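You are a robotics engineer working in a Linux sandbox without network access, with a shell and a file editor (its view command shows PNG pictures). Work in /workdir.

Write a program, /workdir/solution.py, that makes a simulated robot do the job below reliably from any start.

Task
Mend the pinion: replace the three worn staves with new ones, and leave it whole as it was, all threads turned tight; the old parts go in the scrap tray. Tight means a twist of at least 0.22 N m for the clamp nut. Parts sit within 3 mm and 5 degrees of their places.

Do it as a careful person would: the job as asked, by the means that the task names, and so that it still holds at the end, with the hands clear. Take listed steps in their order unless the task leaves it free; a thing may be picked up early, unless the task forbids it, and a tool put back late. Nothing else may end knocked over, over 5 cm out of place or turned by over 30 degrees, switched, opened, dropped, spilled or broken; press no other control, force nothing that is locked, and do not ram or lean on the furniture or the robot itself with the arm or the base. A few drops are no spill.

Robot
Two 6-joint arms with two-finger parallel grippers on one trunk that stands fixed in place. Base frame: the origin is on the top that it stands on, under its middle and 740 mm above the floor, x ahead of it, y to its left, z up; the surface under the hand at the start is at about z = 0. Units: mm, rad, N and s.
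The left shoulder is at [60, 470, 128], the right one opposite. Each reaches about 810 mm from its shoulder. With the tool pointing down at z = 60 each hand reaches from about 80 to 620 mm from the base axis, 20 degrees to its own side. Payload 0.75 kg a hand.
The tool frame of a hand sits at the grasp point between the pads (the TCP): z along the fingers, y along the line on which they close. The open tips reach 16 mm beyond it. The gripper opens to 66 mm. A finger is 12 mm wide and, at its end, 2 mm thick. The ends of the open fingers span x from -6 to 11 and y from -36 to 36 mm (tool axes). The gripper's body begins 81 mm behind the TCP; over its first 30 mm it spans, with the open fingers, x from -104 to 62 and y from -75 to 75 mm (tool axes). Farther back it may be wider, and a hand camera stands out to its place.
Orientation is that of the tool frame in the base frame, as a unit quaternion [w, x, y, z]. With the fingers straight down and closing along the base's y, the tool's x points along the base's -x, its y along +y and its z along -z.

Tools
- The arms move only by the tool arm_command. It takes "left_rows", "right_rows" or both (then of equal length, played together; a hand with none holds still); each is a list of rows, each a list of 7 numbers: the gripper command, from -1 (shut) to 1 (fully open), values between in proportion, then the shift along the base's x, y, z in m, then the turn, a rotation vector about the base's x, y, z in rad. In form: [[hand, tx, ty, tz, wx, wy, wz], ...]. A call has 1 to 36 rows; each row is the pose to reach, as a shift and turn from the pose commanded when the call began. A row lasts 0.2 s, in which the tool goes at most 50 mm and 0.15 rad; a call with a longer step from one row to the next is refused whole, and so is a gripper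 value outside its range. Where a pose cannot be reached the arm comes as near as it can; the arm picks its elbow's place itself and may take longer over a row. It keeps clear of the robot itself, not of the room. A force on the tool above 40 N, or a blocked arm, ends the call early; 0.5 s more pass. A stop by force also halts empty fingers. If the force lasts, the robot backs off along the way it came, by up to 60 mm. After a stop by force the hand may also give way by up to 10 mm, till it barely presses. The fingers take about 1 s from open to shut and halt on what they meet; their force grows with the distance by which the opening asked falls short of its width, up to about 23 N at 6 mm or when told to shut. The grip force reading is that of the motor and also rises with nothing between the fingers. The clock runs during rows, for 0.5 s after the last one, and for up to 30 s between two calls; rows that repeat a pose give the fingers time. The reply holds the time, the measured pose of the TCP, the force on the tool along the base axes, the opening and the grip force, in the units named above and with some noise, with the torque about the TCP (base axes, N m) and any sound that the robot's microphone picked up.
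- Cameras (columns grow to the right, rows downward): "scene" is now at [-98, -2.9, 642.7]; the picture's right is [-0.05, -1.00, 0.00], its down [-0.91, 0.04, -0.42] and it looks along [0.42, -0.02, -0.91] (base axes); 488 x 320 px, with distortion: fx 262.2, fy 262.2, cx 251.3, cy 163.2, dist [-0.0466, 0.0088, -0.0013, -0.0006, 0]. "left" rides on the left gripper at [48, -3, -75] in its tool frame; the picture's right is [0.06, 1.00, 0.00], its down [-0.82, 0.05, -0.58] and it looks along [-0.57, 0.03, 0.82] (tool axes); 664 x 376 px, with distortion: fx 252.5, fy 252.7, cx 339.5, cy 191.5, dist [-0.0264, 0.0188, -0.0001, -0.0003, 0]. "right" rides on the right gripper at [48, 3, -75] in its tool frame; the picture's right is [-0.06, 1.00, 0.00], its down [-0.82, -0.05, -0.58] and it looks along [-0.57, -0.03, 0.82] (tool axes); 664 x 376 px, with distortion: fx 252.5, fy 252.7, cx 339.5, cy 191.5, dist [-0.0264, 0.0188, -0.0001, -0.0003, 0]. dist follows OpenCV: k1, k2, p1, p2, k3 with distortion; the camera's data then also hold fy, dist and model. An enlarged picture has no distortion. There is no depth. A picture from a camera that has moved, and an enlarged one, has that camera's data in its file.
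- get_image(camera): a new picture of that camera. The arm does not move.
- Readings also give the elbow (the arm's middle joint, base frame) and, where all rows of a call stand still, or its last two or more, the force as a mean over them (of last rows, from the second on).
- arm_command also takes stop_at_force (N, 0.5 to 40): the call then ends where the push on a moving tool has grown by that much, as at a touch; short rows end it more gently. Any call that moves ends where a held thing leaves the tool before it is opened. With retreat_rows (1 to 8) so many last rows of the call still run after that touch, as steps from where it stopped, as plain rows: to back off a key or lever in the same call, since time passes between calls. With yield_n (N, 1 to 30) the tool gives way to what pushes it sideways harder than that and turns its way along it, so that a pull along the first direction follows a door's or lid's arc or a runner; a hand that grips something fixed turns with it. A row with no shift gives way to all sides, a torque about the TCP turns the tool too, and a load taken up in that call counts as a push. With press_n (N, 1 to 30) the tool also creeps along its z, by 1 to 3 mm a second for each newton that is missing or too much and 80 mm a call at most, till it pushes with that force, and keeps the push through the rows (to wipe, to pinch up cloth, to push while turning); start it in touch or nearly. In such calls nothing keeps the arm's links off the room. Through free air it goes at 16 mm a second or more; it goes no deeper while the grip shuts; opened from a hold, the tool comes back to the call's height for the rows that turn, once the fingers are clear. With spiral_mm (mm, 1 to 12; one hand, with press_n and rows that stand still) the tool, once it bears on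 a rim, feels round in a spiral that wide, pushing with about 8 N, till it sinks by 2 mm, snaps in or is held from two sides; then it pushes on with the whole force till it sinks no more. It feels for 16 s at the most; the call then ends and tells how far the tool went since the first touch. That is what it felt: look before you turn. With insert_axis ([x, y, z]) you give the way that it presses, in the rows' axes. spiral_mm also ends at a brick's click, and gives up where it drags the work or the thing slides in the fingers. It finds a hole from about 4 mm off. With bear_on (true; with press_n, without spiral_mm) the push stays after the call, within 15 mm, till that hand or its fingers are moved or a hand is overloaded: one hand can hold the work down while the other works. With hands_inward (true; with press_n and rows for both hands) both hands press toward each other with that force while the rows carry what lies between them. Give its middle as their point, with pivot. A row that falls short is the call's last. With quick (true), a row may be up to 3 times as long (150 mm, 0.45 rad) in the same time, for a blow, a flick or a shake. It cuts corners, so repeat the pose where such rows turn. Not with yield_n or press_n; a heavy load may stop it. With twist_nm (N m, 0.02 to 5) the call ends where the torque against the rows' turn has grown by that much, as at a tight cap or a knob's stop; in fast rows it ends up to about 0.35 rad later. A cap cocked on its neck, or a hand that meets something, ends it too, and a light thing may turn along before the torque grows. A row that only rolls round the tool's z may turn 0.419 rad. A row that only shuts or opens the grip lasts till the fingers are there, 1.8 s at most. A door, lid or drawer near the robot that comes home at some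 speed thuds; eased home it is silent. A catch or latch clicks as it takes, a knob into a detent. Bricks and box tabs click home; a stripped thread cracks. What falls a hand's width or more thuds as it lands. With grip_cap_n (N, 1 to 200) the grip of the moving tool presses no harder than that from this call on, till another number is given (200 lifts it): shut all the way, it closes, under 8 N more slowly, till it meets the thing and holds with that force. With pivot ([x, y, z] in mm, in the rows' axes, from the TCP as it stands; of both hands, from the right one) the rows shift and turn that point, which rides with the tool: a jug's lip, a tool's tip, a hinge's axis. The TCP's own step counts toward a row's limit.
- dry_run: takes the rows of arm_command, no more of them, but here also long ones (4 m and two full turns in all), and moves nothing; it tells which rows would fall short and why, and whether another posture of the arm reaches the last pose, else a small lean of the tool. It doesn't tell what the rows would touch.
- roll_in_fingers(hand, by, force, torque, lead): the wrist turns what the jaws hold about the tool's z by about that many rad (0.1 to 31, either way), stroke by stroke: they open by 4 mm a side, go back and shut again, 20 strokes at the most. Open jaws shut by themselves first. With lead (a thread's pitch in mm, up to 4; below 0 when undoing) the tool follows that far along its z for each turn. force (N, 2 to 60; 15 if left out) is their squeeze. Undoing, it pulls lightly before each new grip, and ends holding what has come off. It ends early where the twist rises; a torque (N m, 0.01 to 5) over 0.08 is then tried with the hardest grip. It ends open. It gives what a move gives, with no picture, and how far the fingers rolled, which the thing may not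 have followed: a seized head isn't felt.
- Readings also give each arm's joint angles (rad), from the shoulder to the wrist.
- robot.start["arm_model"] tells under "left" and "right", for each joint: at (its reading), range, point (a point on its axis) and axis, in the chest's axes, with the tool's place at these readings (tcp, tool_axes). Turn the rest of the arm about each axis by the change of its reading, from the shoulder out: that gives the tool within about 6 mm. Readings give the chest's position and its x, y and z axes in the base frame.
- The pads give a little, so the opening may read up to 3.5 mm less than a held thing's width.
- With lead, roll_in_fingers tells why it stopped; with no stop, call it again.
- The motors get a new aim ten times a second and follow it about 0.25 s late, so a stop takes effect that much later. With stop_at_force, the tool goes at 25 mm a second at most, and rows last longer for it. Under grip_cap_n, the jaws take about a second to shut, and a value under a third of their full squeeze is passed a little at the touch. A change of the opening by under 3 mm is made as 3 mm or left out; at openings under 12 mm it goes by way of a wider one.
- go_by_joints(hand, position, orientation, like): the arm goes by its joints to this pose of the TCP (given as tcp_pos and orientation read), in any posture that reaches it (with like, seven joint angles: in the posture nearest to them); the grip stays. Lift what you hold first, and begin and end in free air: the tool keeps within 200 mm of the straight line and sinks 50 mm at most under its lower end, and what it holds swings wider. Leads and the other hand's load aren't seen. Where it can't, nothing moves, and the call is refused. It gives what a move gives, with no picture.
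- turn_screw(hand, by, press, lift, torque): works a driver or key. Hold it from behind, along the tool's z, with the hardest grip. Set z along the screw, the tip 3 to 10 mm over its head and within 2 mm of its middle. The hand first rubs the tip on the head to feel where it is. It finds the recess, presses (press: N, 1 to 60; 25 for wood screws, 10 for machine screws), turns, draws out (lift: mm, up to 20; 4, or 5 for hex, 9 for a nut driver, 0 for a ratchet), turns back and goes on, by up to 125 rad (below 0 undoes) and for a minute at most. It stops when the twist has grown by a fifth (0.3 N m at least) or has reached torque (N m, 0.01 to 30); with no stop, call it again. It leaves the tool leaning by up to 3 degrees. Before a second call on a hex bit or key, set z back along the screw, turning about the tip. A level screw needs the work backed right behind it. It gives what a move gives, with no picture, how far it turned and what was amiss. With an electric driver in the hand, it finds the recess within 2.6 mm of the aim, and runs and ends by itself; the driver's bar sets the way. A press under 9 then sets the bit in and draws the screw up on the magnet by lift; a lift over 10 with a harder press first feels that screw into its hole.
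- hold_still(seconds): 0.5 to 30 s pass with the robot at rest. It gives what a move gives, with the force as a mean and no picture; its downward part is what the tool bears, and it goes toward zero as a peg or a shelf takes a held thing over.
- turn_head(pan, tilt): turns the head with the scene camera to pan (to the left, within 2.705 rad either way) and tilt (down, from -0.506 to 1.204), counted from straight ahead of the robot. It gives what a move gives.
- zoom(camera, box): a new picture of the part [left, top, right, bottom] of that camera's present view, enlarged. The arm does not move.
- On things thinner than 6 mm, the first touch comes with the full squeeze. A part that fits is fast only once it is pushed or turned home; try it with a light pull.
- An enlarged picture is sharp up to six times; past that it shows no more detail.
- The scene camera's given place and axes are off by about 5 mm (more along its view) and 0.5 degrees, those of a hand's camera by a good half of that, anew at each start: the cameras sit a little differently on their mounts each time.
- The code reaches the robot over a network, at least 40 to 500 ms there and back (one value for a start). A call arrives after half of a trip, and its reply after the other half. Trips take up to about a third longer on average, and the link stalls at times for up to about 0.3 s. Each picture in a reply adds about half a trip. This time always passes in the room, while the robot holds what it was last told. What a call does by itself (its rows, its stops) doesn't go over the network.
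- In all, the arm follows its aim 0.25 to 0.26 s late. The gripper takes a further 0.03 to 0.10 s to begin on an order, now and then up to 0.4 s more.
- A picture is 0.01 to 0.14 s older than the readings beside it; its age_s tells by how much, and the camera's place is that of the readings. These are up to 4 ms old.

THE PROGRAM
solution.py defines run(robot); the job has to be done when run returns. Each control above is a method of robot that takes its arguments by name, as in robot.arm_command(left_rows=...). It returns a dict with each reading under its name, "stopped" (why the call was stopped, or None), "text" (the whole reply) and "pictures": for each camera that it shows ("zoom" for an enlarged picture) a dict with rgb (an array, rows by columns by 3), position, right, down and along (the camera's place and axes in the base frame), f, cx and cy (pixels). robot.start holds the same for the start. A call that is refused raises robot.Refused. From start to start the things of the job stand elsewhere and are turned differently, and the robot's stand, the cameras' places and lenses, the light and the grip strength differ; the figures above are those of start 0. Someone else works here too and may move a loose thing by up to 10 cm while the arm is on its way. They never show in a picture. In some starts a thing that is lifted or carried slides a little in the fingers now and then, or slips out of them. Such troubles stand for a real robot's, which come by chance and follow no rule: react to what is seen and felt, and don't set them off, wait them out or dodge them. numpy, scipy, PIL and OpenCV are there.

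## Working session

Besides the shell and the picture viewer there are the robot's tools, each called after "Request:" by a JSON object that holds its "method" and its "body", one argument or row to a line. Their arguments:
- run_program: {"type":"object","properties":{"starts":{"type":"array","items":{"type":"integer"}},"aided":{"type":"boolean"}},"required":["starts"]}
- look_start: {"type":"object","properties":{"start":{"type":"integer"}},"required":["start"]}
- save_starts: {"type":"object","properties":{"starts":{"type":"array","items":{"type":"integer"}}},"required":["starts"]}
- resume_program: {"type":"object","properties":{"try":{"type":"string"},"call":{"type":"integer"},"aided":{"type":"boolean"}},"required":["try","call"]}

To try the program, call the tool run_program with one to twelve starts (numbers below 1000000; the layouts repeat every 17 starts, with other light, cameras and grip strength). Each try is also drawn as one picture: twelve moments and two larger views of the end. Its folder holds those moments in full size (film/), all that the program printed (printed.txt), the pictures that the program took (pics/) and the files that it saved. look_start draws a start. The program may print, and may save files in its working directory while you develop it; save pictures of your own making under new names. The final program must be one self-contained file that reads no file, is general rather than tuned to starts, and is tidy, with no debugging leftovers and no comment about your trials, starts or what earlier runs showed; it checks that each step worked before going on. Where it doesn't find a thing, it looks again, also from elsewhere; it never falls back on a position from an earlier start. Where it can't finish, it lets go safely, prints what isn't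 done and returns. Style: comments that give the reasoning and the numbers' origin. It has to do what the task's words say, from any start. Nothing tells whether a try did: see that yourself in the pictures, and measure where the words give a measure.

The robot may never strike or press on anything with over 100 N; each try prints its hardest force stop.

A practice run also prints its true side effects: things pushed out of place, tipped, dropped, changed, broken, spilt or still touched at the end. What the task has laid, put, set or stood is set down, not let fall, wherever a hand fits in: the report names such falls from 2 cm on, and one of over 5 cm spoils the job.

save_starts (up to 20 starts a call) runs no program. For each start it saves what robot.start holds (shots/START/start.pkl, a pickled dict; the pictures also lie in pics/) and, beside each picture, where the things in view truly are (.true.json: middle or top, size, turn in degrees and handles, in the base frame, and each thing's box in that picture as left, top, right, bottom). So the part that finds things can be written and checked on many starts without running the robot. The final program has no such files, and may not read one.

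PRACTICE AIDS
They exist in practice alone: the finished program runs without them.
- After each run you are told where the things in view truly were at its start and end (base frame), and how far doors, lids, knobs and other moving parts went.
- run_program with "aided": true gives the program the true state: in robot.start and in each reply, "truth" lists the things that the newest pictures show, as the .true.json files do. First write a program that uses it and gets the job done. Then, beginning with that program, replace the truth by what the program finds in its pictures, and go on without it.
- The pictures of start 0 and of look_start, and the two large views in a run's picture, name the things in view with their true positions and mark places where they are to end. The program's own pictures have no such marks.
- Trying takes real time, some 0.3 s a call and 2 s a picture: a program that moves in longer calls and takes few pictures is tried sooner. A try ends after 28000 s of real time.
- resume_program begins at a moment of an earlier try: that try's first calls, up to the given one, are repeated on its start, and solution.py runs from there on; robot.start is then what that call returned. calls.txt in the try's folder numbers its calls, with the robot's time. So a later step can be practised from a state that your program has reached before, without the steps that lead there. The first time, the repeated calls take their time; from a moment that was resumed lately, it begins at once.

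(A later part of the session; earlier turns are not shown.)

```bash
cd /workdir && cat dev/src/25_room.py dev/src/30_arm.py
```

```text
# ---------------------------------------------------------------------------------------------------------------
# The hand's shape, and the room it needs

WIDEST = 66.0                           # the fingers' full opening
PAD_X, TIP_Z = 3.5, 16.0                # the pads' middle lies beside the roll axis; the tips lie beyond the TCP
PADS = np.array([PAD_X, 0.0, TIP_Z / 2])            # the middle of the part of the pads that does the holding


def finger_outline(width):
    """The fingertips' edges in the tool frame, as measured in the hand cameras' pictures."""
    edges = []
    for s in (-1, 1):
        y = s * width / 2
        edges += [line_edge([7, y, TIP_Z], [1, y, TIP_Z], s * Y, RED, 10),
                  line_edge([-1.6, y, 13], [-7.8, y, -24], s * Y, RED, 16),
                  line_edge([9.4, y + s * 2.9, 13], [13.8, y + s * 20.8, -16], -s * Y - Z, RED, 16)]
    edges = np.vstack(edges)
    return edges, np.zeros(len(edges), bool)


def finger_bodies(width):
    """The fingers as convex bodies in the tool frame, as measured with the other hand's camera."""
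    finger = np.vstack([box((-1.5, 9), (0, 2), [TIP_Z]), box((-16, 20), (0, 21), [-24]),
                        box((-27, 29), (6, 26), [-54]), box((-20, 22), (8, 26), [-78])])
    return [finger * [1, s, 1] + [0, s * width / 2, 0] for s in (-1, 1)]


# The gripper's housing with the camera, the fingers' rail, and the wrist.
HAND = [box((-104, 70), (-24, 24), (-74, -130)), box((-40, 40), (-75, 75), (-72, -112)),
        box((-40, 40), (-40, 40), (-112, -240))]


def post_points(posts):
    """Points on the surface of upright cylinders (foot, radius, low, high)."""
    return np.vstack([ring(at_height(foot, z), radius, 10 + int(radius / 3))
                      for foot, radius, low, high in posts for z in np.arange(high, low, -max(8, radius / 2))])


# Points on each thing, in its own frame. The leaflet's place is only found to 10 mm, so it is taken that much larger.
BODIES = {'pinion': post_points([(ORIGIN, DISC_R + 5, 0, DISC_Z + DISC_THICK), (ORIGIN, 28, NUT_Z, NUT_Z + 25)]),
          'nut': post_points([(ORIGIN, 28, 0, 25)]),
          'disc': post_points([(ORIGIN, DISC_R + 3, 0, DISC_THICK), (ORIGIN, HUB_R, DISC_THICK, HUB_TOP)]),
          'tray': oblong_edges(TRAY, TRAY_RIM_Z, ANY)[:, 0],
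          'rack': np.vstack([oblong_edges(RACK, RACK_TOP_Z, ANY)[:, 0],
                             post_points([(k * RACK_PITCH * X, STAVE_R, RACK_TOP_Z, 105) for k in (-1, 0, 1)])]),
          'leaflet': np.vstack([box([x - 10], range(-220, 221, 22), [z])
                                for x, _, z in np.linspace(LEAFLET[1], LEAFLET[2], 13)] + [box([106], (-220, 220), [0])])}


class Room:
    """Tells how far the hand, with its fingers at each of these openings, stays from the points and the bench."""

    def __init__(self, points, *openings):
        bodies = HAND + [finger for opening in openings for finger in finger_bodies(opening)]
        self.planes, self.points = [ConvexHull(body).equations for body in bodies], points

    def at(self, pos, rot):
        local = (self.points - pos) @ rot
        housing = pos[2] + np.min(np.vstack(HAND) @ rot[2]) - 5         # the bench is only known to 5 mm
        return min(housing, *((local @ planes[:, :3].T + planes[:, 3]).max(1).min() for planes in self.planes))


# ---------------------------------------------------------------------------------------------------------------
# The arms

JOINTS = [0, 1, 3, 4, 5, 6]             # the third of the seven readings belongs to no joint
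WRIST = 200.0                           # from the TCP back to the wrist's joint
# Measured by bringing the joints to the same aims from either side, all over the workspace: shoulder and elbow hang
# behind their aims by HANG for each mm of the wrist's lever about them, and each joint sticks within a band that
# widens with that load. Allowing for both brings the hand within about 1 mm of its target instead of 15.
HANG = np.array([0, 4.3, 3.4, 0, 0, 0]) * 1e-5
STICK, STICK_PER_HANG = np.array([5.3, 1.9, 2.0, 1.7, 1.1, 4.8]) * 1e-3, 0.52
MAST_ROOM = 200.0                       # this far from the head's mast the hand can turn and lean any way


class Arm:
    """One arm, steered by its joints. `pos` and `rot` are the TCP's pose as calibrated.

    Of the joints' angles, `joints` are those read, `goal` those wanted, and `aim` those asked for to get them.
    """

    def __init__(self, robot, side):
        self.robot, self.side = robot, side
        start = robot.start
        model = start['arm_model'][side]
        self.chest = np.array(start['chest position'])
        self.rest, self.points, self.limits = (np.array(model[k], float)[JOINTS] for k in ('at', 'point', 'range'))
        self.axes = unit(np.array(model['axis'])[JOINTS])
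        self.rest_pos = np.array(model['tcp'])
        self.rest_rot = Rotation.from_matrix(np.array(model['tool_axes']).T).as_matrix()
        self.shoulder = self.chest + self.points[1]
        self.zeros, self.shift = np.zeros(6), np.zeros(3)       # the joints' and the base's errors
        self.bias = np.zeros(6)                                 # what they hang beyond HANG, as under a load
        self.opening = WIDEST
        self.held = self.left_at = None                         # the pose in the hand of what it holds; where it left it
        self.gripped, self.unseen = 0.0, 0                      # that thing's width; how often in a row it didn't show
        self.read(start)
        self.aim, self.goal, self.astray = self.joints, self.joints, True
        self.lens = View(start['pictures'][side])
        self.eye, self.eye_rot = self.in_hand(self.lens.eye, self.lens.rot)
        self.mount = self.eye, self.eye_rot

    # Kinematics

    def chain(self, joints):
        """The TCP's place and axes at these joint angles, and its Jacobian."""
        rot, pos, points, axes = np.eye(3), self.chest, [], []
        turns = turn(self.axes * (joints - self.rest)[:, None])
        for point, axis, own in zip(self.points, self.axes, turns):
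            points.append(pos + rot @ point)
            axes.append(rot @ axis)
            pos, rot = pos + rot @ (point - own @ point), rot @ own
        tcp, axes = pos + rot @ self.rest_pos, np.array(axes)
        return tcp, rot @ self.rest_rot, np.vstack([np.cross(axes, tcp - np.array(points)).T, axes.T])

    def pose(self, joints):
        pos, rot, _ = self.chain(joints + self.zeros)
        return pos + self.shift, rot

    def in_hand(self, pos, rot):
        """A pose in the base frame, told in the tool frame."""
        return self.rot.T @ (pos - self.pos), self.rot.T @ rot

    def in_base(self, pos, rot):
        return self.pos + self.rot @ pos, self.rot @ rot

    def solve(self, pos, rot, near=None, spare=0.0):
        """The joint readings for that pose, elbow up; None if it is out of reach or within `spare` of a limit."""
        if np.linalg.norm(pos - WRIST * rot[:, 2] - self.shoulder) > 620:       # upper arm and forearm together
            return None
        if near is None:
            swing = bearing(pos - self.shoulder) - bearing(self.points[4] - self.points[1])
            near = np.array([self.rest[0] + wrap(swing) * self.axes[0, 2], 0.2, 1.3, 0.0, 1.5, 0.0])
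            left = rot @ self.pose(near)[1].T
            near[5] = bearing(left[:, 0]) * self.chain(near)[2][5, 5]
        joints = near.copy()
        for _ in range(30):
            now, axes, jacobian = self.chain(joints + self.zeros)
            error = np.r_[pos - self.shift - now, rotvec(rot @ axes.T)]
            step = np.linalg.lstsq(jacobian, error, rcond=None)[0]
            joints += step * min(1.0, 0.3 / max(np.abs(step).max(), 1e-12))
            if np.abs(step).max() < 1e-4:
                joints[5] = wrap(joints[5])
                # The elbow is kept 0.3 rad from straight, where the arm would lose its hold on the distance.
                low, high = self.limits[:, 0] + [0, 0, 0.27, 0, 0, 0] + spare, self.limits[:, 1] - spare
                return joints if np.all((low < joints) & (joints < high)) else None
        return None

    def reaches(self, pos, rot, spare=0.1):
        return self.solve(pos, rot, spare=spare) is not None

    def leaning(self, pos, rot, about):
        """The pose, with the wrist leaning toward the shoulder about a point as far as need be; None if none will do."""
        axis = np.cross(Z, heading(bearing(self.shoulder - pos)))
        poses = ((about + lean @ (pos - about), lean @ rot) for lean in turn(axis * np.arange(0, 0.9, 0.05)[:, None]))
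        return next((pose for pose in poses if self.reaches(*pose, 0.05)), None)

    def within_reach(self, pos, rot, about=None):
        if pose := self.leaning(pos, rot, pos if about is None else about):
            return pose
        raise Mishap(f'the {self.side} arm cannot reach {np.round(pos)}')

    def best_of(self, options, room, enough=2.5):
        """Of the (cost, pose) the best: in reach, cheap, and with room up to `enough`. None if none will do."""
        best, most = None, -np.inf
        for cost, (pos, rot) in sorted(options, key=lambda option: option[0]):
            if 2.5 - cost < most:       # enough room is worth 2.5
                break
            space = room.at(pos, rot)
            worth = 2.5 * min(space / enough, 1) - cost
            if space > -0.5 and worth > most and self.reaches(pos, rot):
                joints = self.solve(pos + 35 * Z, rot, spare=0.1)       # the hand comes down from there
                # With its elbow bent under 0.8 rad the arm sets the hand less surely.
                if joints is not None and (worth := worth - 6 * max(0.0, 0.8 - joints[2])) > most:
                    best, most = (pos, rot), worth
        return best

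    def way_up(self, pos, rot, height):
        """Poses that lead from this one straight up to `height`, and there away from the mast."""
        height = max(height, pos[2])
        places = [at_height(pos, z) for z in np.linspace(pos[2], height, 2 + int((height - pos[2]) / 25))[1:]]
        if gap(pos, ORIGIN) < MAST_ROOM:
            places.append(at_height(MAST_ROOM * heading(bearing(pos)), height))
        return [self.within_reach(place, rot) for place in places]

    # Moving

    def read(self, reply):
        """Take a reply's readings. The angles come rounded to 0.1 degree, so the TCP's place refines them."""
        joints = np.array(reply[self.side + '_joint angles'])[JOINTS]
        tcp, _, jacobian = self.chain(joints)
        lever = jacobian[:3]
        trust = np.eye(3) * (0.15 / 6e-4) ** 2      # the place's noise over the angles' noise
        self.joints = joints + lever.T @ np.linalg.solve(lever @ lever.T + trust, reply[self.side + '_tcp_pos'] - tcp)
        self.pos, self.rot = self.pose(self.joints)
        self.width = reply[self.side + '_width']
        self.torque = np.array(reply[self.side + '_wrist_torque'])
        self.reply = reply

    def aim_for(self, goal, way=0.0):
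        """The aim that brings the joints to `goal` when each comes in that way round (1 or -1), or keeps them there."""
        _, axes, jacobian = self.chain(goal)
        hang = HANG * (jacobian[2] - WRIST * np.cross(jacobian[3:].T, axes[:, 2])[:, 2])
        return goal + hang + self.bias + way * (STICK + STICK_PER_HANG * np.abs(hang))

    def play(self, aims, **limits):
        """Send the joints through these aims, one a row."""
        grip = 2 * self.opening / WIDEST - 1
        for first in range(0, len(aims), 36):
            part = aims[first:first + 36]
            pos, rot, _ = self.chain(self.aim)
            rows, twist = [], np.zeros(3)
            for aim in part:
                there, axes, _ = self.chain(aim)
                short = rotvec(axes @ rot.T)        # past a half turn the vector must go on growing, not flip
                twist = min((short, short - 2 * np.pi * unit(short)), key=lambda v: np.linalg.norm(v - twist))
                rows.append([float(v) for v in (grip, *((there - pos) / 1000), *twist)])
            self.read(self.robot.arm_command(**{self.side + '_rows': rows}, **limits))
            self.aim, stopped = part[-1], self.reply['stopped']
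            if stopped:
                # The robot has then set an aim of its own, which is only roughly known until the next `jump`.
                self.aim, self.astray = self.joints if 'measured' in stopped else self.aim_for(self.joints), True
            if stopped or self.held and self.empty():
                self.goal = 2 * self.aim - self.aim_for(self.aim)
                raise Mishap(f'the {self.side} arm was stopped: {stopped or "it lost its hold"}')

    def follow(self, goals, **limits):
        """Lead the joints through these angles. At the end they are left in the middle of their bands."""
        aims, way, mark = [], np.zeros(6), self.goal
        for goal in goals:
            moved = np.abs(goal - mark) > 5e-4
            way, mark = np.where(moved, np.sign(goal - mark), way), np.where(moved, goal, mark)
            aims.append(self.aim_for(goal, way))
        self.play(aims + aims[-1:] * 2 + [self.aim_for(goals[-1])], **limits)      # the arm trails by over a row
        self.goal = goals[-1]

    def empty(self):
        """Whether the fingers have lost what they gripped. A stave that has slid to its tenon reads over half."""
        return self.width < 0.45 * self.gripped

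    def jump(self, pos, rot):
        """Let the robot itself bring the hand to a pose in free air; afterwards its aim is known exactly."""
        goal = self.solve(pos, rot)
        aim = self.aim_for(goal)
        there, axes, _ = self.chain(aim)
        quaternion = np.roll(Rotation.from_matrix(axes).as_quat(), 1)
        self.read(self.robot.go_by_joints(hand=self.side, position=there.tolist(), orientation=quaternion.tolist(),
                                          like=np.insert(aim, 2, 0.0).tolist()))
        self.aim, self.goal, self.astray = aim, goal, False

    def target(self):
        """The pose in which the arm would come to rest with nothing in its way."""
        return self.pose(self.goal)

    def line(self, pos, rot, step=10.0, pivot=ORIGIN):
        """The joint angles that take the point `pivot` (tool frame) straight on to that pose, `step` mm a row."""
        pos0, rot0 = self.target()
        twist = rotvec(rot @ rot0.T)
        a, b = pos0 + rot0 @ pivot, pos + rot @ pivot
        length = max(np.linalg.norm(b - a), np.linalg.norm(pos - pos0))
        count = int(np.ceil(max(length / step, np.linalg.norm(twist) / min(0.1, step / 100), 1e-6)))
        goals = [self.goal]
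        for share in np.arange(1, count + 1) / count:
            axes = turn(twist * share) @ rot0
            goals.append(self.solve(a + (b - a) * share - axes @ pivot, axes, goals[-1], -0.05))
            if goals[-1] is None or np.abs(goals[-1] - goals[-2]).max() > 1.0:
                raise Mishap(f'the {self.side} arm cannot reach {np.round(pos)}')
        return goals[1:]

    def glide(self, pos, rot, step=10.0, pivot=ORIGIN):
        self.follow(self.line(pos, rot, step, pivot))

    def swing(self, *poses):
        """Take the TCP briskly through poses in free air. The hand turns as its joints do, which spares their ends."""
        joints, goals = self.goal, []
        for pos, rot in poses:
            begin, goal = self.pose(joints)[0], self.solve(pos, rot)
            if goal is None:
                raise Mishap(f'the {self.side} arm cannot reach {np.round(pos)}')
            axes = [self.pose(joints + (goal - joints) * s)[1] for s in np.linspace(0, 1, 9)]
            angle = 8 * max(np.linalg.norm(rotvec(b @ a.T)) for a, b in zip(axes, axes[1:]))
            count = int(np.ceil(max(np.linalg.norm(pos - begin) / 28, angle / 0.11, 1e-6)))
            if count > 1:
                goals += goals[-1:] * 2         # or the arm would cut the corner
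            for share in np.arange(1, count + 1) / count:
                between = joints + (goal - joints) * share
                goals.append(self.solve(begin + (pos - begin) * share, self.pose(between)[1], between, -0.25))
                if goals[-1] is None:
                    raise Mishap(f'the {self.side} arm finds no way to {np.round(pos)}')
            if count > 1:
                goals += goals[-1:]
            joints = goal
        self.follow(goals)

    def travel(self, pos, rot, height):
        """Up to `height`, across, and down to the pose."""
        up = self.way_up(*self.target(), height)
        if self.astray:
            self.swing(*up)
            self.jump(*up[-1])
            up = []
        self.swing(*up, *self.way_up(pos, rot, height)[::-1], (pos, rot))

    def place(self, pos, rot, within=1.0, point=ORIGIN, tries=4):
        """Bring the hand to rest in free air, with `point` (tool frame) that near its place.

        Each joint comes in the way round that it will go on when the hand sinks, so what it misses now, which is
        learnt, holds for that move as well.
        """
        for attempt in range(tries):
            goals = self.line(pos, rot)
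            sinking = -np.linalg.pinv(self.chain(goals[-1])[2])[:, 2]
            back = 6e-3 * np.where(np.abs(sinking) > 2e-4, np.sign(sinking), [1, 1, 1, -1, 1, 1])
            self.follow([goal - back for goal in goals] + [goals[-1] - back * share for share in (1, 0.5, 0)])
            self.learn((self.goal - self.joints) * (0.6 if attempt else 1.0))   # later misses are mostly chance
            miss = self.pos + self.rot @ point - pos - rot @ point
            if np.linalg.norm(miss * [1, 1, 0.5]) < within:
                break

    def learn(self, bias):
        self.bias, self.goal = self.bias + bias, self.goal - bias

    def lift(self, by, step=10.0):
        pos, rot = self.target()
        self.glide(pos + by * Z, rot, step)

    def lower(self, pos, rot, step=4.0):
        self.glide(pos, rot, step)
        if self.lag()[2] > 5:
            raise Mishap(f'something is in the way of the {self.side} hand')

    def jiggle(self, radius=1.5):
        """Move round in a small circle, which lets a chamfer that the hand presses on take hold."""
        steps = np.linalg.pinv(self.chain(self.goal)[2])[:, :3]
        self.follow([self.goal + steps @ heading(a) * radius for a in np.arange(13) * np.pi / 4] + [self.goal])

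    def roll(self, by, **limits):
        """Turn the hand about its own axis, anticlockwise as seen from above."""
        count = int(np.ceil(abs(by) / 0.3 + 1e-6))
        step = np.eye(6)[5] * by / count * np.sign(self.chain(self.goal)[2][5, 5])
        self.follow([self.goal + step * i for i in (0.3, *range(1, count + 1))], **limits)

    def creep(self, by):
        """Roll by one small step and keep up the push; gives the torque about the vertical."""
        way = np.eye(6)[5] * np.sign(by * self.chain(self.goal)[2][5, 5])
        self.goal = self.goal + way * abs(by)
        self.play([self.aim_for(self.goal, way)])
        return self.torque[2]

    def twist(self, by, about):
        """Turn the hand that way about the vertical through a point."""
        parts = int(np.ceil(abs(by) / 2))
        for _ in range(parts):
            pos, rot = self.target()
            self.glide(about + turn(by / parts * Z) @ (pos - about), turn(by / parts * Z) @ rot, pivot=rot.T @ (about - pos))

    def lag(self):
        """How far the hand is held off its target; each mm stands for about 2.5 N."""
        return self.pos - self.target()[0]

    def ease(self):
        """Take off the push against whatever bears the hand."""
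        self.lift(self.lag()[2] - 1.0, 2.0)

    def touch(self, most):
        """Sink by up to `most` mm until something bears the hand, then take the weight off again."""
        free = self.lag()[2]
        for _ in range(int(most / 2.5)):
            self.lift(-2.5, 1.25)
            if self.lag()[2] - free > 4.0:      # more than the joints' sticking can account for
                self.ease()
                return True
        return False

    def wait(self, seconds):
        self.read(self.robot.hold_still(seconds=seconds))

    def fingers(self, opening):
        """Open or shut the fingers in place; 0 grips with the full force."""
        if self.held:
            self.learn(-self.bias)      # the load is gone
            self.left_at = self.in_base(*self.held)[0]
        self.opening, self.held = opening, None
        self.play([self.aim] * (3 + int(abs(opening - self.width) / 12)))       # some 13 mm a row, begun late

    def seize(self, pos, rot, width):
        """Shut the fingers on a thing of that width which has this pose."""
        self.fingers(0)
        if abs(self.width - width) > min(3, width / 2):
            raise Mishap(f'the fingers shut to {self.width:.0f} mm, not to {width:.0f}')
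        pos, rot = self.in_hand(pos, rot)
        self.held = pos * [1, 0, 1], rot        # the pads have centred it
        self.gripped, self.unseen = self.width, 0

    def holding_at(self, place, rot):
        """The tool's pose, close to the axes `rot`, in which the held thing stands upright at `place`."""
        return with_point_at(place, upright(rot @ self.held[1][:, 2]) @ rot, self.held[0])

    # Looking

    def look(self, around=None, zoom=1.0):
        """A picture from the hand's camera, enlarged about a point if asked, with the fingers masked."""
        camera = self.in_base(self.eye, self.eye_rot)
        if zoom == 1:
            picture = self.robot.get_image(camera=self.side)['pictures'][self.side]
        else:
            part = self.lens.placed(*camera).box(around, zoom)
            picture = self.robot.zoom(camera=self.side, box=part)['pictures']['zoom']
        view = View(picture).placed(*camera)
        for body in finger_bodies(self.width):
            view.hide(self.pos + body @ self.rot.T, view.focal[0] / 80)
        return view

    def see_held(self, view, shape):
        """Find how the held thing lies now. It may have slid down by up to 20 mm; it swivels only if it was pushed."""
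        pos, rot = self.held
        point, view = rot.T @ (PADS - pos), view.placed(self.eye, self.eye_rot)
        fits = []
        for swivels in ([0.0], np.arange(-12, 13) * 0.04):
            fits.append(locate(view, about(shape, point), PADS - 6 * self.rot[2], rot, [2, 1, 3, 0.02, 0.012, 0.02], 18,
                               swivels, Y, (X, Z)))
            if fits[0].share > 0.65:
                break
        fit = max(fits, key=lambda fit: fit.share)
        if fit.share < SEEN:
            self.unseen += 1
            raise Mishap('the part does not show in the hand')
        self.held, self.unseen = (fit.pos - fit.rot @ point, fit.rot), 0

    def find_fingers(self):
        """Find where the camera truly sits on the hand (up to 7 mm from its given place) from the fingertips."""
        def shape(eye):
            return finger_outline(self.width)
        reply = self.robot.zoom(camera=self.side, box=self.lens.placed(*self.mount).box(10 * Z, 1.7))
        view = View(reply['pictures']['zoom']).placed(*self.mount)
        fit = max((locate(view, shape, view.rot[:, 2] * depth, LEVEL, [4, 4, 4] + [0.003] * 3, 12, across=view.rot.T)
                   for depth in (-5, 0, 5)), key=lambda fit: fit.count)
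        if fit.share < 0.7:
            return False
        self.mount = self.eye, self.eye_rot = fit.rot.T @ (view.eye - fit.pos), fit.rot.T @ view.rot
        return True

    def calibrate(self, sightings, pos, rot):
        """Solve the arm's errors from sightings of a thing that truly has the pose (pos, rot).

        A sighting holds the joints' readings and the thing's pose in the camera's frame. Unknown are the joints'
        zeros, a shift of the base that takes up the scene camera's error, and what is left of the hand camera's.
        Returns the largest miss that remains, in mm.
        """
        # How large each of these errors runs: the wrist's joints are the worst.
        usual = np.r_[0.02, 0.01, 0.012, 0.04, 0.04, 0.04, 5, 5, 0.7, [0.4] * 3, [0.004] * 3]
        noise = np.r_[[0.35] * 3, [0.003] * 3]

        def take(errors):
            self.zeros, self.shift = errors[:6], errors[6:9]
            self.eye, self.eye_rot = self.mount[0] + errors[9:12], turn(errors[12:]) @ self.mount[1]
            misses = []
            for joints, seen_pos, seen_rot in sightings:
                tcp, axes = self.pose(joints)
                misses.append(np.r_[tcp + axes @ (self.eye + self.eye_rot @ seen_pos) - pos,
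                                    rotvec(axes @ self.eye_rot @ seen_rot @ rot.T)])
            return np.array(misses)

        solved = least_squares(lambda e: np.r_[(take(e * usual) / noise).ravel(), e], np.zeros(15)).x * usual
        worst = np.linalg.norm(take(solved)[:, :3], axis=1).max()
        self.read(self.reply)
        return worst
```

```bash
cd /workdir && cat dev/src/40_bench.py; cat dev/src/70_job.py
```

```text
# ---------------------------------------------------------------------------------------------------------------
# The bench as a whole: what stands where, and which arm is out

CLEAR_Z = 215.0                         # the TCP's height at which the fingers pass over the pinion,
LOADED_Z, CARRY_Z = 228.0, 275.0        # and those at which nut or disc and a stave do, even if they have slid
SLANT = 0.7                             # with the hand slanting more than this its housing would meet the bench
REACH = 640.0                           # this far from its shoulder an arm still gets at things, with the hand slanting
HEAD_POSES = [(0.0, 1.05), (0.4, 0.95), (-0.4, 0.95), (0.0, 0.7)]       # pan and tilt; the first takes in the bench


class Bench:
    """Finds the pinion, and calibrates both arms on it. `centre` and `axes` are the pose of the pinion's foot."""

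    def __init__(self, robot):
        self.robot = robot
        self.arms = [Arm(robot, side) for side in ('left', 'right')]
        self.out = None         # the arm that is at work; the other is parked
        self.head = self.first = None       # the head's pose, and the picture of the bench as it was at first
        self.things = {}        # by name, points on each thing where it was last seen or put
        # The head's mast, with a margin, and the arms' bases.
        self.fixed = [(ORIGIN, 42, 60, 450), (ORIGIN, 60, 0, 120)] + [(arm.shoulder, 80, 0, 200) for arm in self.arms]

    def note(self, name, pos, rot=LEVEL):
        self.things[name] = pos + BODIES[name] @ rot.T

    def obstacles(self, *without):
        """Points on all that a hand must keep clear of, but for the things named."""
        return np.vstack([post_points(self.fixed)] + [self.things[name] for name in self.things if name not in without])

    def nearest(self, place):
        return min(self.arms, key=lambda arm: gap(arm.shoulder, place))

    @staticmethod
    def parked(arm):
        """High and to the arm's own side, where it hides nothing from the scene camera."""
        pos = np.array([290.0, np.sign(arm.shoulder[1]) * 400, 320.0])
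        return pos, hand_axes(bearing(arm.shoulder - pos))

    def use(self, arm):
        """Make room for this arm, or with None park both."""
        if self.out not in (None, arm):
            self.out.travel(*self.parked(self.out), CARRY_Z if self.out.held else CLEAR_Z)
        self.out = arm
        return arm

    def overviews(self):
        """Pictures of the bench with the arms out of the way, from one pose of the head after another."""
        self.use(None)
        for pose in HEAD_POSES:
            if pose != self.head:
                self.robot.turn_head(pan=pose[0], tilt=pose[1])
                self.head = pose
            view = View(self.robot.get_image(camera='scene')['pictures']['scene'])
            self.first = self.first or view
            # The leaflet is only of interest as something not to touch. By chance up to 0.6 of its outline is met.
            fit = locate(view, leaflet_shape, 550 * X, LEVEL, [15, 15, 3, 0.01, 0.01, 0.1], 400, np.arange(-6, 7) * 0.09)
            if fit.share > 0.7:
                self.note('leaflet', fit.pos, fit.rot)
            yield view

    def survey(self):
        for arm in self.arms:
            pos, rot = self.parked(arm)
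            arm.jump(pos, rot)
            # Dark things behind the fingers can spoil their outline, so another background is tried if need be.
            for side in (0.0, 1.0, -1.0):
                arm.swing((pos, turn(side * Z) @ rot))
                if arm.find_fingers():
                    break
            else:
                raise Trouble(f'the {arm.side} camera does not see its fingers')
        self.find_pinion()
        self.find_oblong('rack')
        self.find_oblong('tray')
        for arm in sorted(self.arms, key=lambda arm: -gap(arm.shoulder, self.centre)):
            self.calibrate(self.use(arm))

    def find_pinion(self):
        """The ring of dark holes in the top disc is like nothing else on the bench."""
        for view in self.overviews():
            plan = Plan(view, (280, 0), (260, 400), DISC_Z + DISC_THICK)
            for _, place, angle in plan.match(plan.dark_spots(), holes_stamp, 68, np.radians(np.arange(0, 45, 5)), 2):
                close = View(self.robot.zoom(camera='scene', box=view.box(place, 3))['pictures']['zoom'])
                fit = locate(close, disc_shape, at_height(place, DISC_Z), LEVEL, [5, 5, 5, 0.01, 0.01, 0.1], 20,
                             angle + np.array([-0.1, 0, 0.1]))
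                if fit.share > SEEN:
                    self.centre = at_height(close.on_level(close.pixels(fit.pos), DISC_Z), 0)
                    self.axes = turn(wrap(yaw_of(fit.rot), np.pi / 4) * Z)
                    self.note('pinion', self.centre)
                    return
        raise Trouble('the pinion was not found')

    def calibrate(self, arm):
        """Look at the top disc from several sides and leans; four such views tell the arm's errors apart."""
        disc, home, sightings = self.centre + DISC_Z * Z, bearing(arm.shoulder - self.centre), []
        for side, lean, z in ((0, 0, 235), (1.2, 0, 215), (-1.2, 0, 215), (0, 0.4, 210), (0.6, 0.2, 225), (-0.6, 0.2, 225)):
            pos = at_height(disc + heading(home + side) * (35 + 120 * lean), z)
            arm.travel(*arm.within_reach(pos, hand_axes(home + side, lean), disc), CLEAR_Z)
            view = arm.look()
            # Before the first sighting the hand may be 6 degrees and 30 mm from where it is read.
            fit = locate(view, disc_shape, disc, self.axes, [10, 10, 10, 0.1, 0.1, 0.1], 15 if sightings else 35,
                         np.array([-0.1, 0, 0.1]))
            if fit.share > SEEN:
                sightings.append((arm.joints, view.rot.T @ (fit.pos - view.eye), view.rot.T @ fit.rot))
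                if arm.calibrate(sightings, disc, self.axes) < 1.5 and len(sightings) >= 4:
                    return
        raise Trouble(f'the {arm.side} arm could not be calibrated')

    def plan(self, view, z):
        """A plan of the bench at the level z, with the robot and the pinion left out."""
        plan = Plan(view, (300, 0), (380, 480), z, 3.0)
        for place, radius in [(self.centre, 95), (ORIGIN, 70)] + [(arm.shoulder, 100) for arm in self.arms]:
            plan.leave_out(ring(place, radius))
        return plan

    def changes(self, plan):
        """From 0 to 1, how much each cell of a plan has changed since the job began."""
        uv = self.first.pixels(plan.points)
        change = np.abs(np.log(sample(self.first.soft, uv)) - plan.logs).max(2)
        return np.clip((change - 0.1) / 0.15, 0, 1) * sample(self.first.clear, uv)      # grain stays under 0.1

    def find_oblong(self, name):
        """The rough place and yaw of the rack or the tray, told by the size of its patch on the wood."""
        size, z = {'rack': (RACK, 10), 'tray': (TRAY, 28)}[name]
        for view in self.overviews():
            plan = self.plan(view, z)
            score, place, yaw = plan.match(plan.unlike_wood(), block(*size, 22), 135, np.radians(np.arange(0, 180, 5)))[0]
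            if score > 0.42:
                self.note(name, at_height(place, 0), turn(yaw * Z))
                return at_height(place, 0), yaw
        raise Trouble(f'the {name} was not found')

    def likely_places(self, name, last, feature, stamp, size, z):
        """Where a loose thing may be: where it was last, then where the stamp matches feature(plan) best."""
        yield last
        tried = []
        for view in self.overviews():
            plan = self.plan(view, z)
            for other in self.things.keys() - {name, 'rack'}:
                plan.leave_out(self.things[other])
            found = plan.match(feature(plan), stamp, size, np.radians(np.arange(0, 180, 7.5)), 6)
            for score, place, _ in sorted(found, key=lambda match: gap(match[1], last) / 1000 - match[0])[:3]:
                if score > 0.2 and all(gap(place, other) > 15 for other in tried):
                    tried.append(place)
                    yield at_height(place, 0)

    def free_spots(self, arm, radius, taken=()):
        """Bare places within the arm's reach for a thing of that radius, the roomiest and nearest to the pinion first."""
        plan = self.plan(next(self.overviews()), 0)
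        for points in [ring(self.centre, 100), *self.things.values(), *taken]:
            plan.leave_out(points, 5)
        things = np.maximum(plan.unlike_wood(), self.changes(plan)) > 0.35
        bare = plan.known & ~ndimage.binary_opening(things, np.ones((3, 3)))        # seams and grain are thin
        room = ndimage.distance_transform_edt(np.pad(bare, 1))[1:-1, 1:-1] * plan.step - radius
        places, room = plan.points[::4, ::4].reshape(-1, 3), room[::4, ::4].ravel()
        worth = np.minimum(room, 50) - 0.1 * np.linalg.norm(places - self.centre, axis=1)
        # Only the bench between the arms' bases is known to be level with them.
        return [places[i] for i in np.argsort(-worth)
                if room[i] > 10 and places[i, 0] > 10 and abs(places[i, 1]) < 420 and gap(places[i], ORIGIN) > 170 and
                200 < gap(places[i], arm.shoulder) < 530 and gap(places[i], self.nearest(places[i]).shoulder) > 200]

    def set_down(self, arm, spots):
        """Stand what the hand holds on one of the spots, feeling for the bench, and let go; gives its place."""
        righting = rotvec(upright(DOWN @ arm.held[1][:, 2]))
        left = max(np.linalg.norm(righting) - SLANT, 0)     # a nut that was taken from its side rights itself
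        rot = turn(righting - left * unit(righting)) @ DOWN
        grip = arm.best_of([(0.03 * rank + abs(skew), with_point_at(
            spot + 20 * np.sin(left) * Z, turn((self.facing(arm, spot) + skew + np.pi) * Z) @ rot, arm.held[0]))
            for rank, spot in enumerate(spots[:150]) for skew in np.arange(-6, 6) * np.pi / 6],
            Room(self.obstacles(), WIDEST), 20)
        if not grip:
            raise Trouble('there is no free place on the bench')
        pos, rot = grip
        self.use(arm).travel(pos + 30 * Z, rot, max(LOADED_Z, pos[2] + STUD_Z + 30))
        arm.place(pos + 30 * Z, rot, tries=1)
        arm.lower(pos + 15 * Z, rot)
        if not arm.touch(35):
            raise Mishap('the bench was not felt')
        arm.fingers(WIDEST)
        arm.lift(40)
        return at_height(arm.left_at, 0)

    @staticmethod
    def facing(arm, place):
        """The best side for the camera: toward the shoulder spares the wrist's ends, toward the mast the hand's back."""
        home = bearing(arm.shoulder - place)
        return home + np.clip(wrap(bearing(-place) - home) / 2, -0.7, 0.7)

    def vantages(self, arm, place, side, distance, lean=0.0):
        """Poses for seeing a place from that far, from this side first, with room for the hand and a free sight."""
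        room = Room(self.obstacles(), WIDEST)
        for skew in (0, 1.1, -1.1, 2.1, -2.1, np.pi):
            rot = hand_axes(side + skew, lean)      # the fingers leave the view clear some 18 degrees off their line
            pose = arm.leaning(place - rot @ (arm.eye * [1, 0, 1] + distance * np.array([-0.32, 0, 1])), rot, place)
            if pose and room.at(*pose) > 8 and (gap(place, self.centre) < DISC_R or not behind_posts(
                    place[None], pose[0] + pose[1] @ arm.eye, [(self.centre, DISC_R, 0, DISC_Z + DISC_THICK)])):
                yield pose

    def look_down(self, arm, place, side, distance, zoom=1.0, height=CLEAR_Z):
        """A view of a place from about that side and distance; where that is crowded, a more enlarged one from afar."""
        for farther in (1.0, 1.5, 2.2):
            for pose in self.vantages(arm, place, side, farther * distance):
                self.use(arm).travel(*pose, height)
                return arm.look(place, zoom * farther)
        raise Mishap(f'the {arm.side} hand finds no way to look at {np.round(place)}')

    def look_round(self, place):
        """Slanting views of a place from one side after another; by the pinion, from outside it first."""
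        arm = self.use(self.nearest(place))
        arm.opening = WIDEST
        first = bearing(place - self.centre) if gap(place, self.centre) < 110 else self.facing(arm, place)
        for pose in self.vantages(arm, place, first, 260, 0.3):
            arm.travel(*pose, CLEAR_Z)
            yield arm.look()


# ---------------------------------------------------------------------------------------------------------------
# The job

def come_clear(arm):
    """After a mishap: keep what is still held, else open the fingers, and rise out of the work."""
    arm.wait(1.0)                       # time for the fingers to shut, and for what has fallen to come to rest
    if not arm.held or arm.empty():
        arm.fingers(min(max(arm.width + 8, STAVE_OPENING), WIDEST))
    pos, rot = arm.target()
    arm.glide(*arm.within_reach(pos + 30 * Z, rot), 5)


def attempt(bench, step, *details):
    """Do a step. Each begins from what it finds, so that it can be begun again after a mishap."""
    for left in reversed(range(10)):
        try:
            return step(*details)
        except (Mishap, bench.robot.Refused):
            if not left:
                raise
            if bench.out:
                come_clear(bench.out)


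def mend(bench):
    """Does the job, and before each step yields what is undone if that step fails."""
    yield 'nothing is done'
    bench.survey()
    clamp, staves = Clamp(bench), Staves(bench)
    yield 'the nut is not off'
    attempt(bench, clamp.nut_off)
    yield 'the top disc is not off'
    attempt(bench, clamp.disc_off)
    yield 'the worn staves are not all in the tray'
    attempt(bench, staves.find_worn)
    for _ in range(3):
        attempt(bench, staves.scrap)
    yield 'the new staves are not all in'
    for count in (6, 7, 8):
        attempt(bench, staves.renew, count)
    yield 'the top disc is not back'
    attempt(bench, clamp.disc_on)
    yield 'the nut is not back on'
    attempt(bench, clamp.nut_on)
    yield 'the nut is not tight'
    attempt(bench, clamp.tighten)


def give_up(bench):
    """Set down whatever is still held, and take the hands clear."""
    for arm in bench.arms:
        try:
            if arm is bench.out:
                come_clear(arm)
            if arm.held:
                bench.set_down(arm, bench.free_spots(arm, DISC_R))
            bench.use(None)
        except (Trouble, bench.robot.Refused) as trouble:
            print(f'The {arm.side} hand could not be cleared ({trouble}).')


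def run(robot):
    bench, undone = Bench(robot), None
    try:
        for undone in mend(bench):
            pass
        bench.use(None)
        print('The pinion is mended.')
    except (Trouble, robot.Refused) as trouble:
        print(f'Not finished: {undone}, nor what comes after it ({trouble}).')
        give_up(bench)
```

```bash
cd /workdir && cat dev/src/50_clamp.py
```

```text
# ---------------------------------------------------------------------------------------------------------------
# The nut and the top disc

# A way to hold a part: the point gripped and the hand's possible bearings, both in the part's frame; where that point
# then lies in the tool frame; the opening to come with, and the one read with the part.
Hold = namedtuple('Hold', 'point sides at opening width')
BY_TIPS = Hold(17 * Z, (-np.pi / 2, np.pi / 2), np.array([0.7, 0, 4]), WIDEST, 53.0)
BY_TIPS_LYING = BY_TIPS._replace(point=15 * Z, at=np.array([PAD_X, 0, 12]))     # they lie only 7 mm over the bench
BY_WINGS = [Hold(np.array([x, 0, 18]), (0, np.pi), np.array([PAD_X, 0, 11]), 16.0, 3.3) for x in (-20, 20)]
BY_HUB = Hold(28 * Z, np.arange(24) * np.pi / 12, PADS, WIDEST, 41.2)
NUT_LOOSE_Z = 162.0                     # where the nut's base rests on the stud before the thread takes
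# The grip on the wings' tips slips at 0.3 N m, and creeps even under less. So on its thread the nut is turned by the
# fingers standing as a fork astride its cone: they meet the wings' faces 0.95 rad from crosswise.
FORK, FORK_PLAY = 34.0, 0.95
FORK_OVER = np.array([0.7, 0.0, 25.0])              # the nut's base in the tool frame then
STROKE = 1.9                            # the wrist turns this far either side of its middle bearing
TIGHT = 0.45                            # N m; twice what is asked, as the wrist's friction blurs readings by 0.1


def next_from(begin, angle, way):
    """The first bearing from `begin` on, going that way round, which equals `angle` but for half turns."""
    return begin + way * ((way * (angle - begin)) % np.pi)


class Clamp:
    """Takes the nut and the top disc off and puts them back, with the arm that is nearer."""

    def __init__(self, bench):
        self.bench = bench
        self.arm = bench.nearest(bench.centre)
        self.side = bench.facing(self.arm, bench.centre)        # strokes of the wrist lie evenly about this bearing
        self.nut = bench.centre + NUT_Z * Z         # where each was last seen or put
        self.disc = bench.centre + DISC_Z * Z
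        self.wings = self.nut_home = self.disc_home = None

    # Finding

    def on_pinion(self, place):
        return gap(place, self.bench.centre) < 15 and place[2] > SEAT_Z

    def see_nut(self, place, distance=130, reach=22):
        """The nut's Fit if it is near that place: upright, cocked, or lying on its rim and the tips of its wings."""
        if gap(place, self.arm.shoulder) > REACH:
            return None
        view, fits = self.bench.look_down(self.arm, place + 12 * Z, self.bench.facing(self.arm, place), distance, 2), []
        for tilt, doubt in ((0.0, 0.01), (0.0, 0.15), (2.13, 0.1)):
            fits.append(locate(view, about(nut_shape, 12 * Z), place + 12 * Z, turn(tilt * X), [3, 3, 3, doubt, doubt, 0.1],
                               reach, np.radians(np.arange(0, 360 if tilt else 180, 10))))
            if fits[0].share > 0.6:
                break
        fit = max(fits, key=lambda fit: fit.count)
        if fit.share > SEEN:
            self.nut, self.wings, fit.pos = fit.pos - 12 * Z, yaw_of(fit.rot), fit.pos - 12 * fit.rot[:, 2]
            self.bench.note('nut', self.nut)
            return fit

    def find_nut(self):
        bench = self.bench
        for place in bench.likely_places('nut', self.nut, bench.changes, block(34, 34, 25), 50, 10):
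            if fit := self.see_nut(place):
                return fit
        # The overviews tell nothing of the top disc, of the bench close round the pinion, or of the tray.
        for place in [bench.centre + (DISC_Z + DISC_THICK) * Z, *ring(bench.centre, 115, 6),
                      at_height(bench.things['tray'].mean(0), TRAY_FLOOR_Z)]:
            if self.see_nut(place, 260, 70) and (fit := self.see_nut(self.nut)):
                return fit
        raise Trouble('the nut was not found')

    def see_disc(self, place):
        """The top disc's Fit if it is near that place, with x toward its blind hole."""
        if gap(place, self.arm.shoulder) > REACH:
            return None
        for side in self.bench.facing(self.arm, place) + np.array([0, 0.8, -0.8]):
            view = self.bench.look_down(self.arm, place + DISC_THICK * Z, side, 190)
            fit = locate(view, bare_disc_shape, place, LEVEL, [3, 3, 4, 0.05, 0.05, 0.1], 25,
                         np.radians(np.arange(0, 90, 5)))
            if fit.share < SEEN:
                return None
            if len(blind := blind_holes(view, fit.pos, fit.rot)) == 1:
                self.disc, fit.rot = fit.pos, fit.rot @ turn(blind[0] * np.pi / 4 * Z)
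                self.bench.note('disc', fit.pos, fit.rot)
                return fit
        raise Trouble("the top disc's way round could not be told")

    def find_disc(self):
        """It may also have dropped onto the pinion, and stuck on the tenons or the arbor."""
        for places in (self.bench.likely_places('disc', self.disc, Plan.dark_spots, holes_stamp, 68, DISC_THICK),
                       [self.bench.centre + (DISC_Z + rise) * Z for rise in (5, 20, 35)]):
            for place in places:
                if fit := self.see_disc(place):
                    return fit
        raise Trouble('the top disc was not found')

    # Gripping

    def come_down(self, pos, rot, opening=WIDEST):
        self.arm.opening = opening
        self.arm.travel(pos + 30 * way_out(rot), rot, CLEAR_Z)
        self.arm.place(pos + 28 * way_out(rot), rot)
        self.arm.lower(pos, rot)

    def pick_up(self, name, fit, holds, sides=()):
        """Take a part by the first hold that has room, in line with it if possible, and near to these bearings."""
        arm, sides = self.arm, np.array([self.bench.facing(self.arm, fit.pos), *sides])
        points = self.bench.obstacles(name, 'pinion' if fit.pos[2] > DISC_Z - 10 else None)
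        for hold in holds:
            leaning = [(lean, fit.rot @ hand_axes(side, lean)) for side in hold.sides for lean in np.arange(-25, 26) * 0.1]
            grips = [(12 * abs(lean) + 0.5 * np.abs(wrap(yaw_of(rot) - sides)).max(),
                      with_point_at(fit.pos + fit.rot @ hold.point, rot, hold.at))
                     for lean, rot in leaning if tilt_of(-rot[:, 2]) < SLANT + 0.05]
            if grip := arm.best_of(grips, Room(points, hold.opening, hold.width), 8):
                self.come_down(*grip, hold.opening)
                arm.seize(fit.pos, fit.rot, hold.width)
                del self.bench.things[name]
                arm.lift(20, 2.5)
                return
        raise Trouble(f'the hand finds no room at the {name}')

    def take_nut(self, fit):
        self.pick_up('nut', fit, [BY_TIPS_LYING] if tilt_of(fit.rot[:, 2]) > 1 else [BY_TIPS, *BY_WINGS])

    def take_disc(self, fit):
        """The turn that it needs to go home is shared out between the hand's bearings here and over the pinion."""
        self.pick_up('disc', fit, [BY_HUB], [self.side + yaw_of(fit.rot) - yaw_of(self.disc_home[1])])
        if self.on_pinion(fit.pos):
            self.arm.lift(CLEAR_Z - self.arm.pos[2], 5)

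    def in_line(self, hold):
        """Whether the hand has its part by this hold, and straight enough to put it on the pinion."""
        arm = self.arm
        return abs(arm.width - hold.width) < 3 and tilt_of(-arm.held[1][:, 2]) < 0.08 and arm.unseen < 2

    # The thread. A `way` of 1 undoes the nut, one of -1 does it up.

    def stand_fork(self, way):
        """Stand the fingers across the wings, with 0.55 rad of the play left; gives the angle of the stroke."""
        arm = self.arm
        side = next_from(self.side - way * (STROKE + 0.1), self.wings + way * (FORK_PLAY - 0.55), way)
        pos, rot = with_point_at(self.nut, hand_axes(side), FORK_OVER)
        if np.linalg.norm(arm.pos - pos) > 10:
            self.come_down(pos, rot)
        else:
            arm.roll(side - self.side - wrap(yaw_of(arm.target()[1]) - self.side))
            if np.linalg.norm(arm.pos - pos) > 1.8:
                arm.place(pos, rot, 1.2)
        arm.fingers(FORK)
        return self.side + way * STROKE - side

    def end_stroke(self, stroke):
        """Open the fork, and reckon where its stroke has left the nut."""
        turned = stroke - np.sign(stroke) * 0.55
        self.wings, self.nut = self.wings + turned, self.nut + turned / (2 * np.pi) * PITCH * Z
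        self.arm.fingers(WIDEST)

    def spin(self, way, height):
        """Run the nut along its thread till it has passed that height. The limit on the twist is only a guard."""
        while way * (height - self.nut[2]) > 0:
            stroke = self.stand_fork(way)
            self.arm.roll(stroke, twist_nm=TIGHT if way < 0 else 2 * TIGHT)
            self.end_stroke(stroke)

    def grip_nut(self, begin, way):
        """Grip the wings' tips, at the hand's first bearing from `begin` on that suits them; gives that bearing."""
        side = next_from(begin, self.wings + np.pi / 2, way)
        self.come_down(*with_point_at(self.nut + BY_TIPS.point, hand_axes(side), BY_TIPS.at))
        self.arm.seize(self.nut, turn(self.wings * Z), BY_TIPS.width)
        return side

    def comes_along(self, side, way):
        """Turn the held nut to the stroke's end and pull with some 12 N; if its thread holds, let go of it."""
        arm = self.arm
        arm.twist(self.side + way * STROKE - side, self.nut)
        before = arm.pos[2]
        arm.lift(5.5 + arm.lag()[2], 2.0)
        if arm.pos[2] - before > 3:
            return True
        arm.lift(arm.lag()[2], 2.0)
        arm.fingers(WIDEST)
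        return False

    def nut_off(self):
        """Bring the nut to a free place on the bench, from the stud or from wherever else it is."""
        arm, bench = self.arm, self.bench
        if not arm.held and self.on_pinion(self.find_nut().pos):
            self.nut_home = self.nut_home or self.nut[2]
            self.spin(1, self.nut_home + 8)         # the thread ends some 10 mm up
        spots = bench.free_spots(arm, 35, [ring(spot, 95) for spot in bench.free_spots(arm, DISC_R)[:1]])
        for _ in range(8):
            if arm.held:
                self.nut = bench.set_down(arm, spots)
                bench.note('nut', self.nut)
                return
            if not self.on_pinion((fit := self.find_nut()).pos):
                self.take_nut(fit)
            elif self.comes_along(self.grip_nut(self.side - STROKE, 1), 1):
                arm.lift(25)
        raise Trouble('the nut does not come off')

    def onto_stud(self):
        """Set the held nut on the stud and press lightly; gives the hand's bearing."""
        arm, side = self.arm, self.side + np.pi - STROKE
        stud, rot = self.disc_home[0] - DISC_Z * Z, hand_axes(side)
        arm.travel(*arm.holding_at(stud + (STUD_Z + 22) * Z, rot), LOADED_Z)
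        arm.see_held(arm.look(arm.pos - 10 * Z, 2.0), nut_shape)
        arm.place(*arm.holding_at(stud + (STUD_Z + 8) * Z, rot), 0.7, arm.held[0], 6)
        self.nut = stud + NUT_LOOSE_Z * Z
        arm.glide(*arm.holding_at(self.nut - 3 * Z, rot), 2)
        arm.jiggle(1.0)                 # the stud's tip centres the nut
        return side

    def nut_on(self):
        """Start the nut on the stud, and run it down to within a turn and a half of its seat."""
        arm = self.arm
        if not arm.held and not self.on_pinion((fit := self.find_nut()).pos):
            self.take_nut(fit)
        if arm.held and not self.in_line(BY_TIPS):
            self.nut_off()
            raise Mishap('the nut had to be set down for a better grip')
        if arm.held or self.nut[2] > self.nut_home + 8:
            if self.comes_along(self.onto_stud() if arm.held else self.grip_nut(self.side + STROKE, -1), -1):
                raise Mishap('the thread did not take')
            self.find_nut()
        self.spin(-1, self.nut_home + 2.5)

    def tighten(self):
        arm = self.arm
        self.find_nut()
        for _ in range(8):
            stroke = self.stand_fork(-1)
            # The first steps only take up the play, so they tell the wrist's own friction.
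            friction, twist, turned = np.mean([arm.creep(-0.06) for _ in range(4)]), 0.0, -0.24
            while turned > stroke:
                step = -0.08 if twist < 0.17 else -0.025        # on its seat the twist grows by up to 9 N m a rad
                twist, turned = arm.creep(step) - friction, turned + step
                if twist > TIGHT:
                    arm.roll(0.4)
                    arm.fingers(WIDEST)
                    if self.find_nut().pos[2] > self.nut_home + 2.5:
                        raise Trouble('the nut is tight before it is home')
                    return
            self.end_stroke(turned)
        raise Trouble('the nut does not get tight')

    # The disc

    def disc_off(self):
        """Bring the top disc to a free place on the bench."""
        arm, bench = self.arm, self.bench
        spots = bench.free_spots(arm, DISC_R)
        if not arm.held:
            fit = self.find_disc()
            self.disc_home = self.disc_home or (fit.pos, turn(yaw_of(fit.rot) * Z))
            self.take_disc(fit)
        self.disc = bench.set_down(arm, spots)
        bench.note('disc', self.disc)

    def disc_on(self):
        arm, (home, axes) = self.arm, self.disc_home

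        def over(height):
            return with_point_at(home + height * Z, axes @ arm.held[1].T, arm.held[0])
        if not arm.held:
            self.take_disc(self.find_disc())
        if not self.in_line(BY_HUB) or abs(wrap(yaw_of(over(0)[1]) - self.side)) > STROKE:
            self.disc_off()
            raise Mishap('the top disc had to be set down for a better grip')
        arm.travel(*arm.within_reach(*over(STUD_Z + 22 - DISC_Z)), LOADED_Z)
        self.disc = home
        arm.see_held(arm.look(), bare_disc_shape)
        # The square hole has 6 mm of room about the stud, so the disc is lined up once more just above the arbor.
        arm.place(*over(STUD_Z + 10 - DISC_Z), 1.5, arm.held[0])
        arm.place(*over(44), 0.7, arm.held[0], 6)
        # First the arbor's taper and then the tenons' chamfers lead it, each over some 2.5 mm sideways.
        for height in (28, 14, 4, -4):
            arm.glide(*over(height), 2.5)
            if arm.lag()[2] > 3.5 - min(height, 0):
                arm.jiggle()
            if arm.lag()[2] > 4.5 - min(height, 0):
                raise Mishap('the top disc does not go down')
        arm.ease()
        arm.fingers(WIDEST)
        arm.lift(40)
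        fit = self.see_disc(home)
        if not fit or np.linalg.norm(fit.pos - home) > 2.5 or np.linalg.norm(rotvec(fit.rot @ axes.T)) > 0.05:
            raise Mishap('the top disc does not sit as it did')
```

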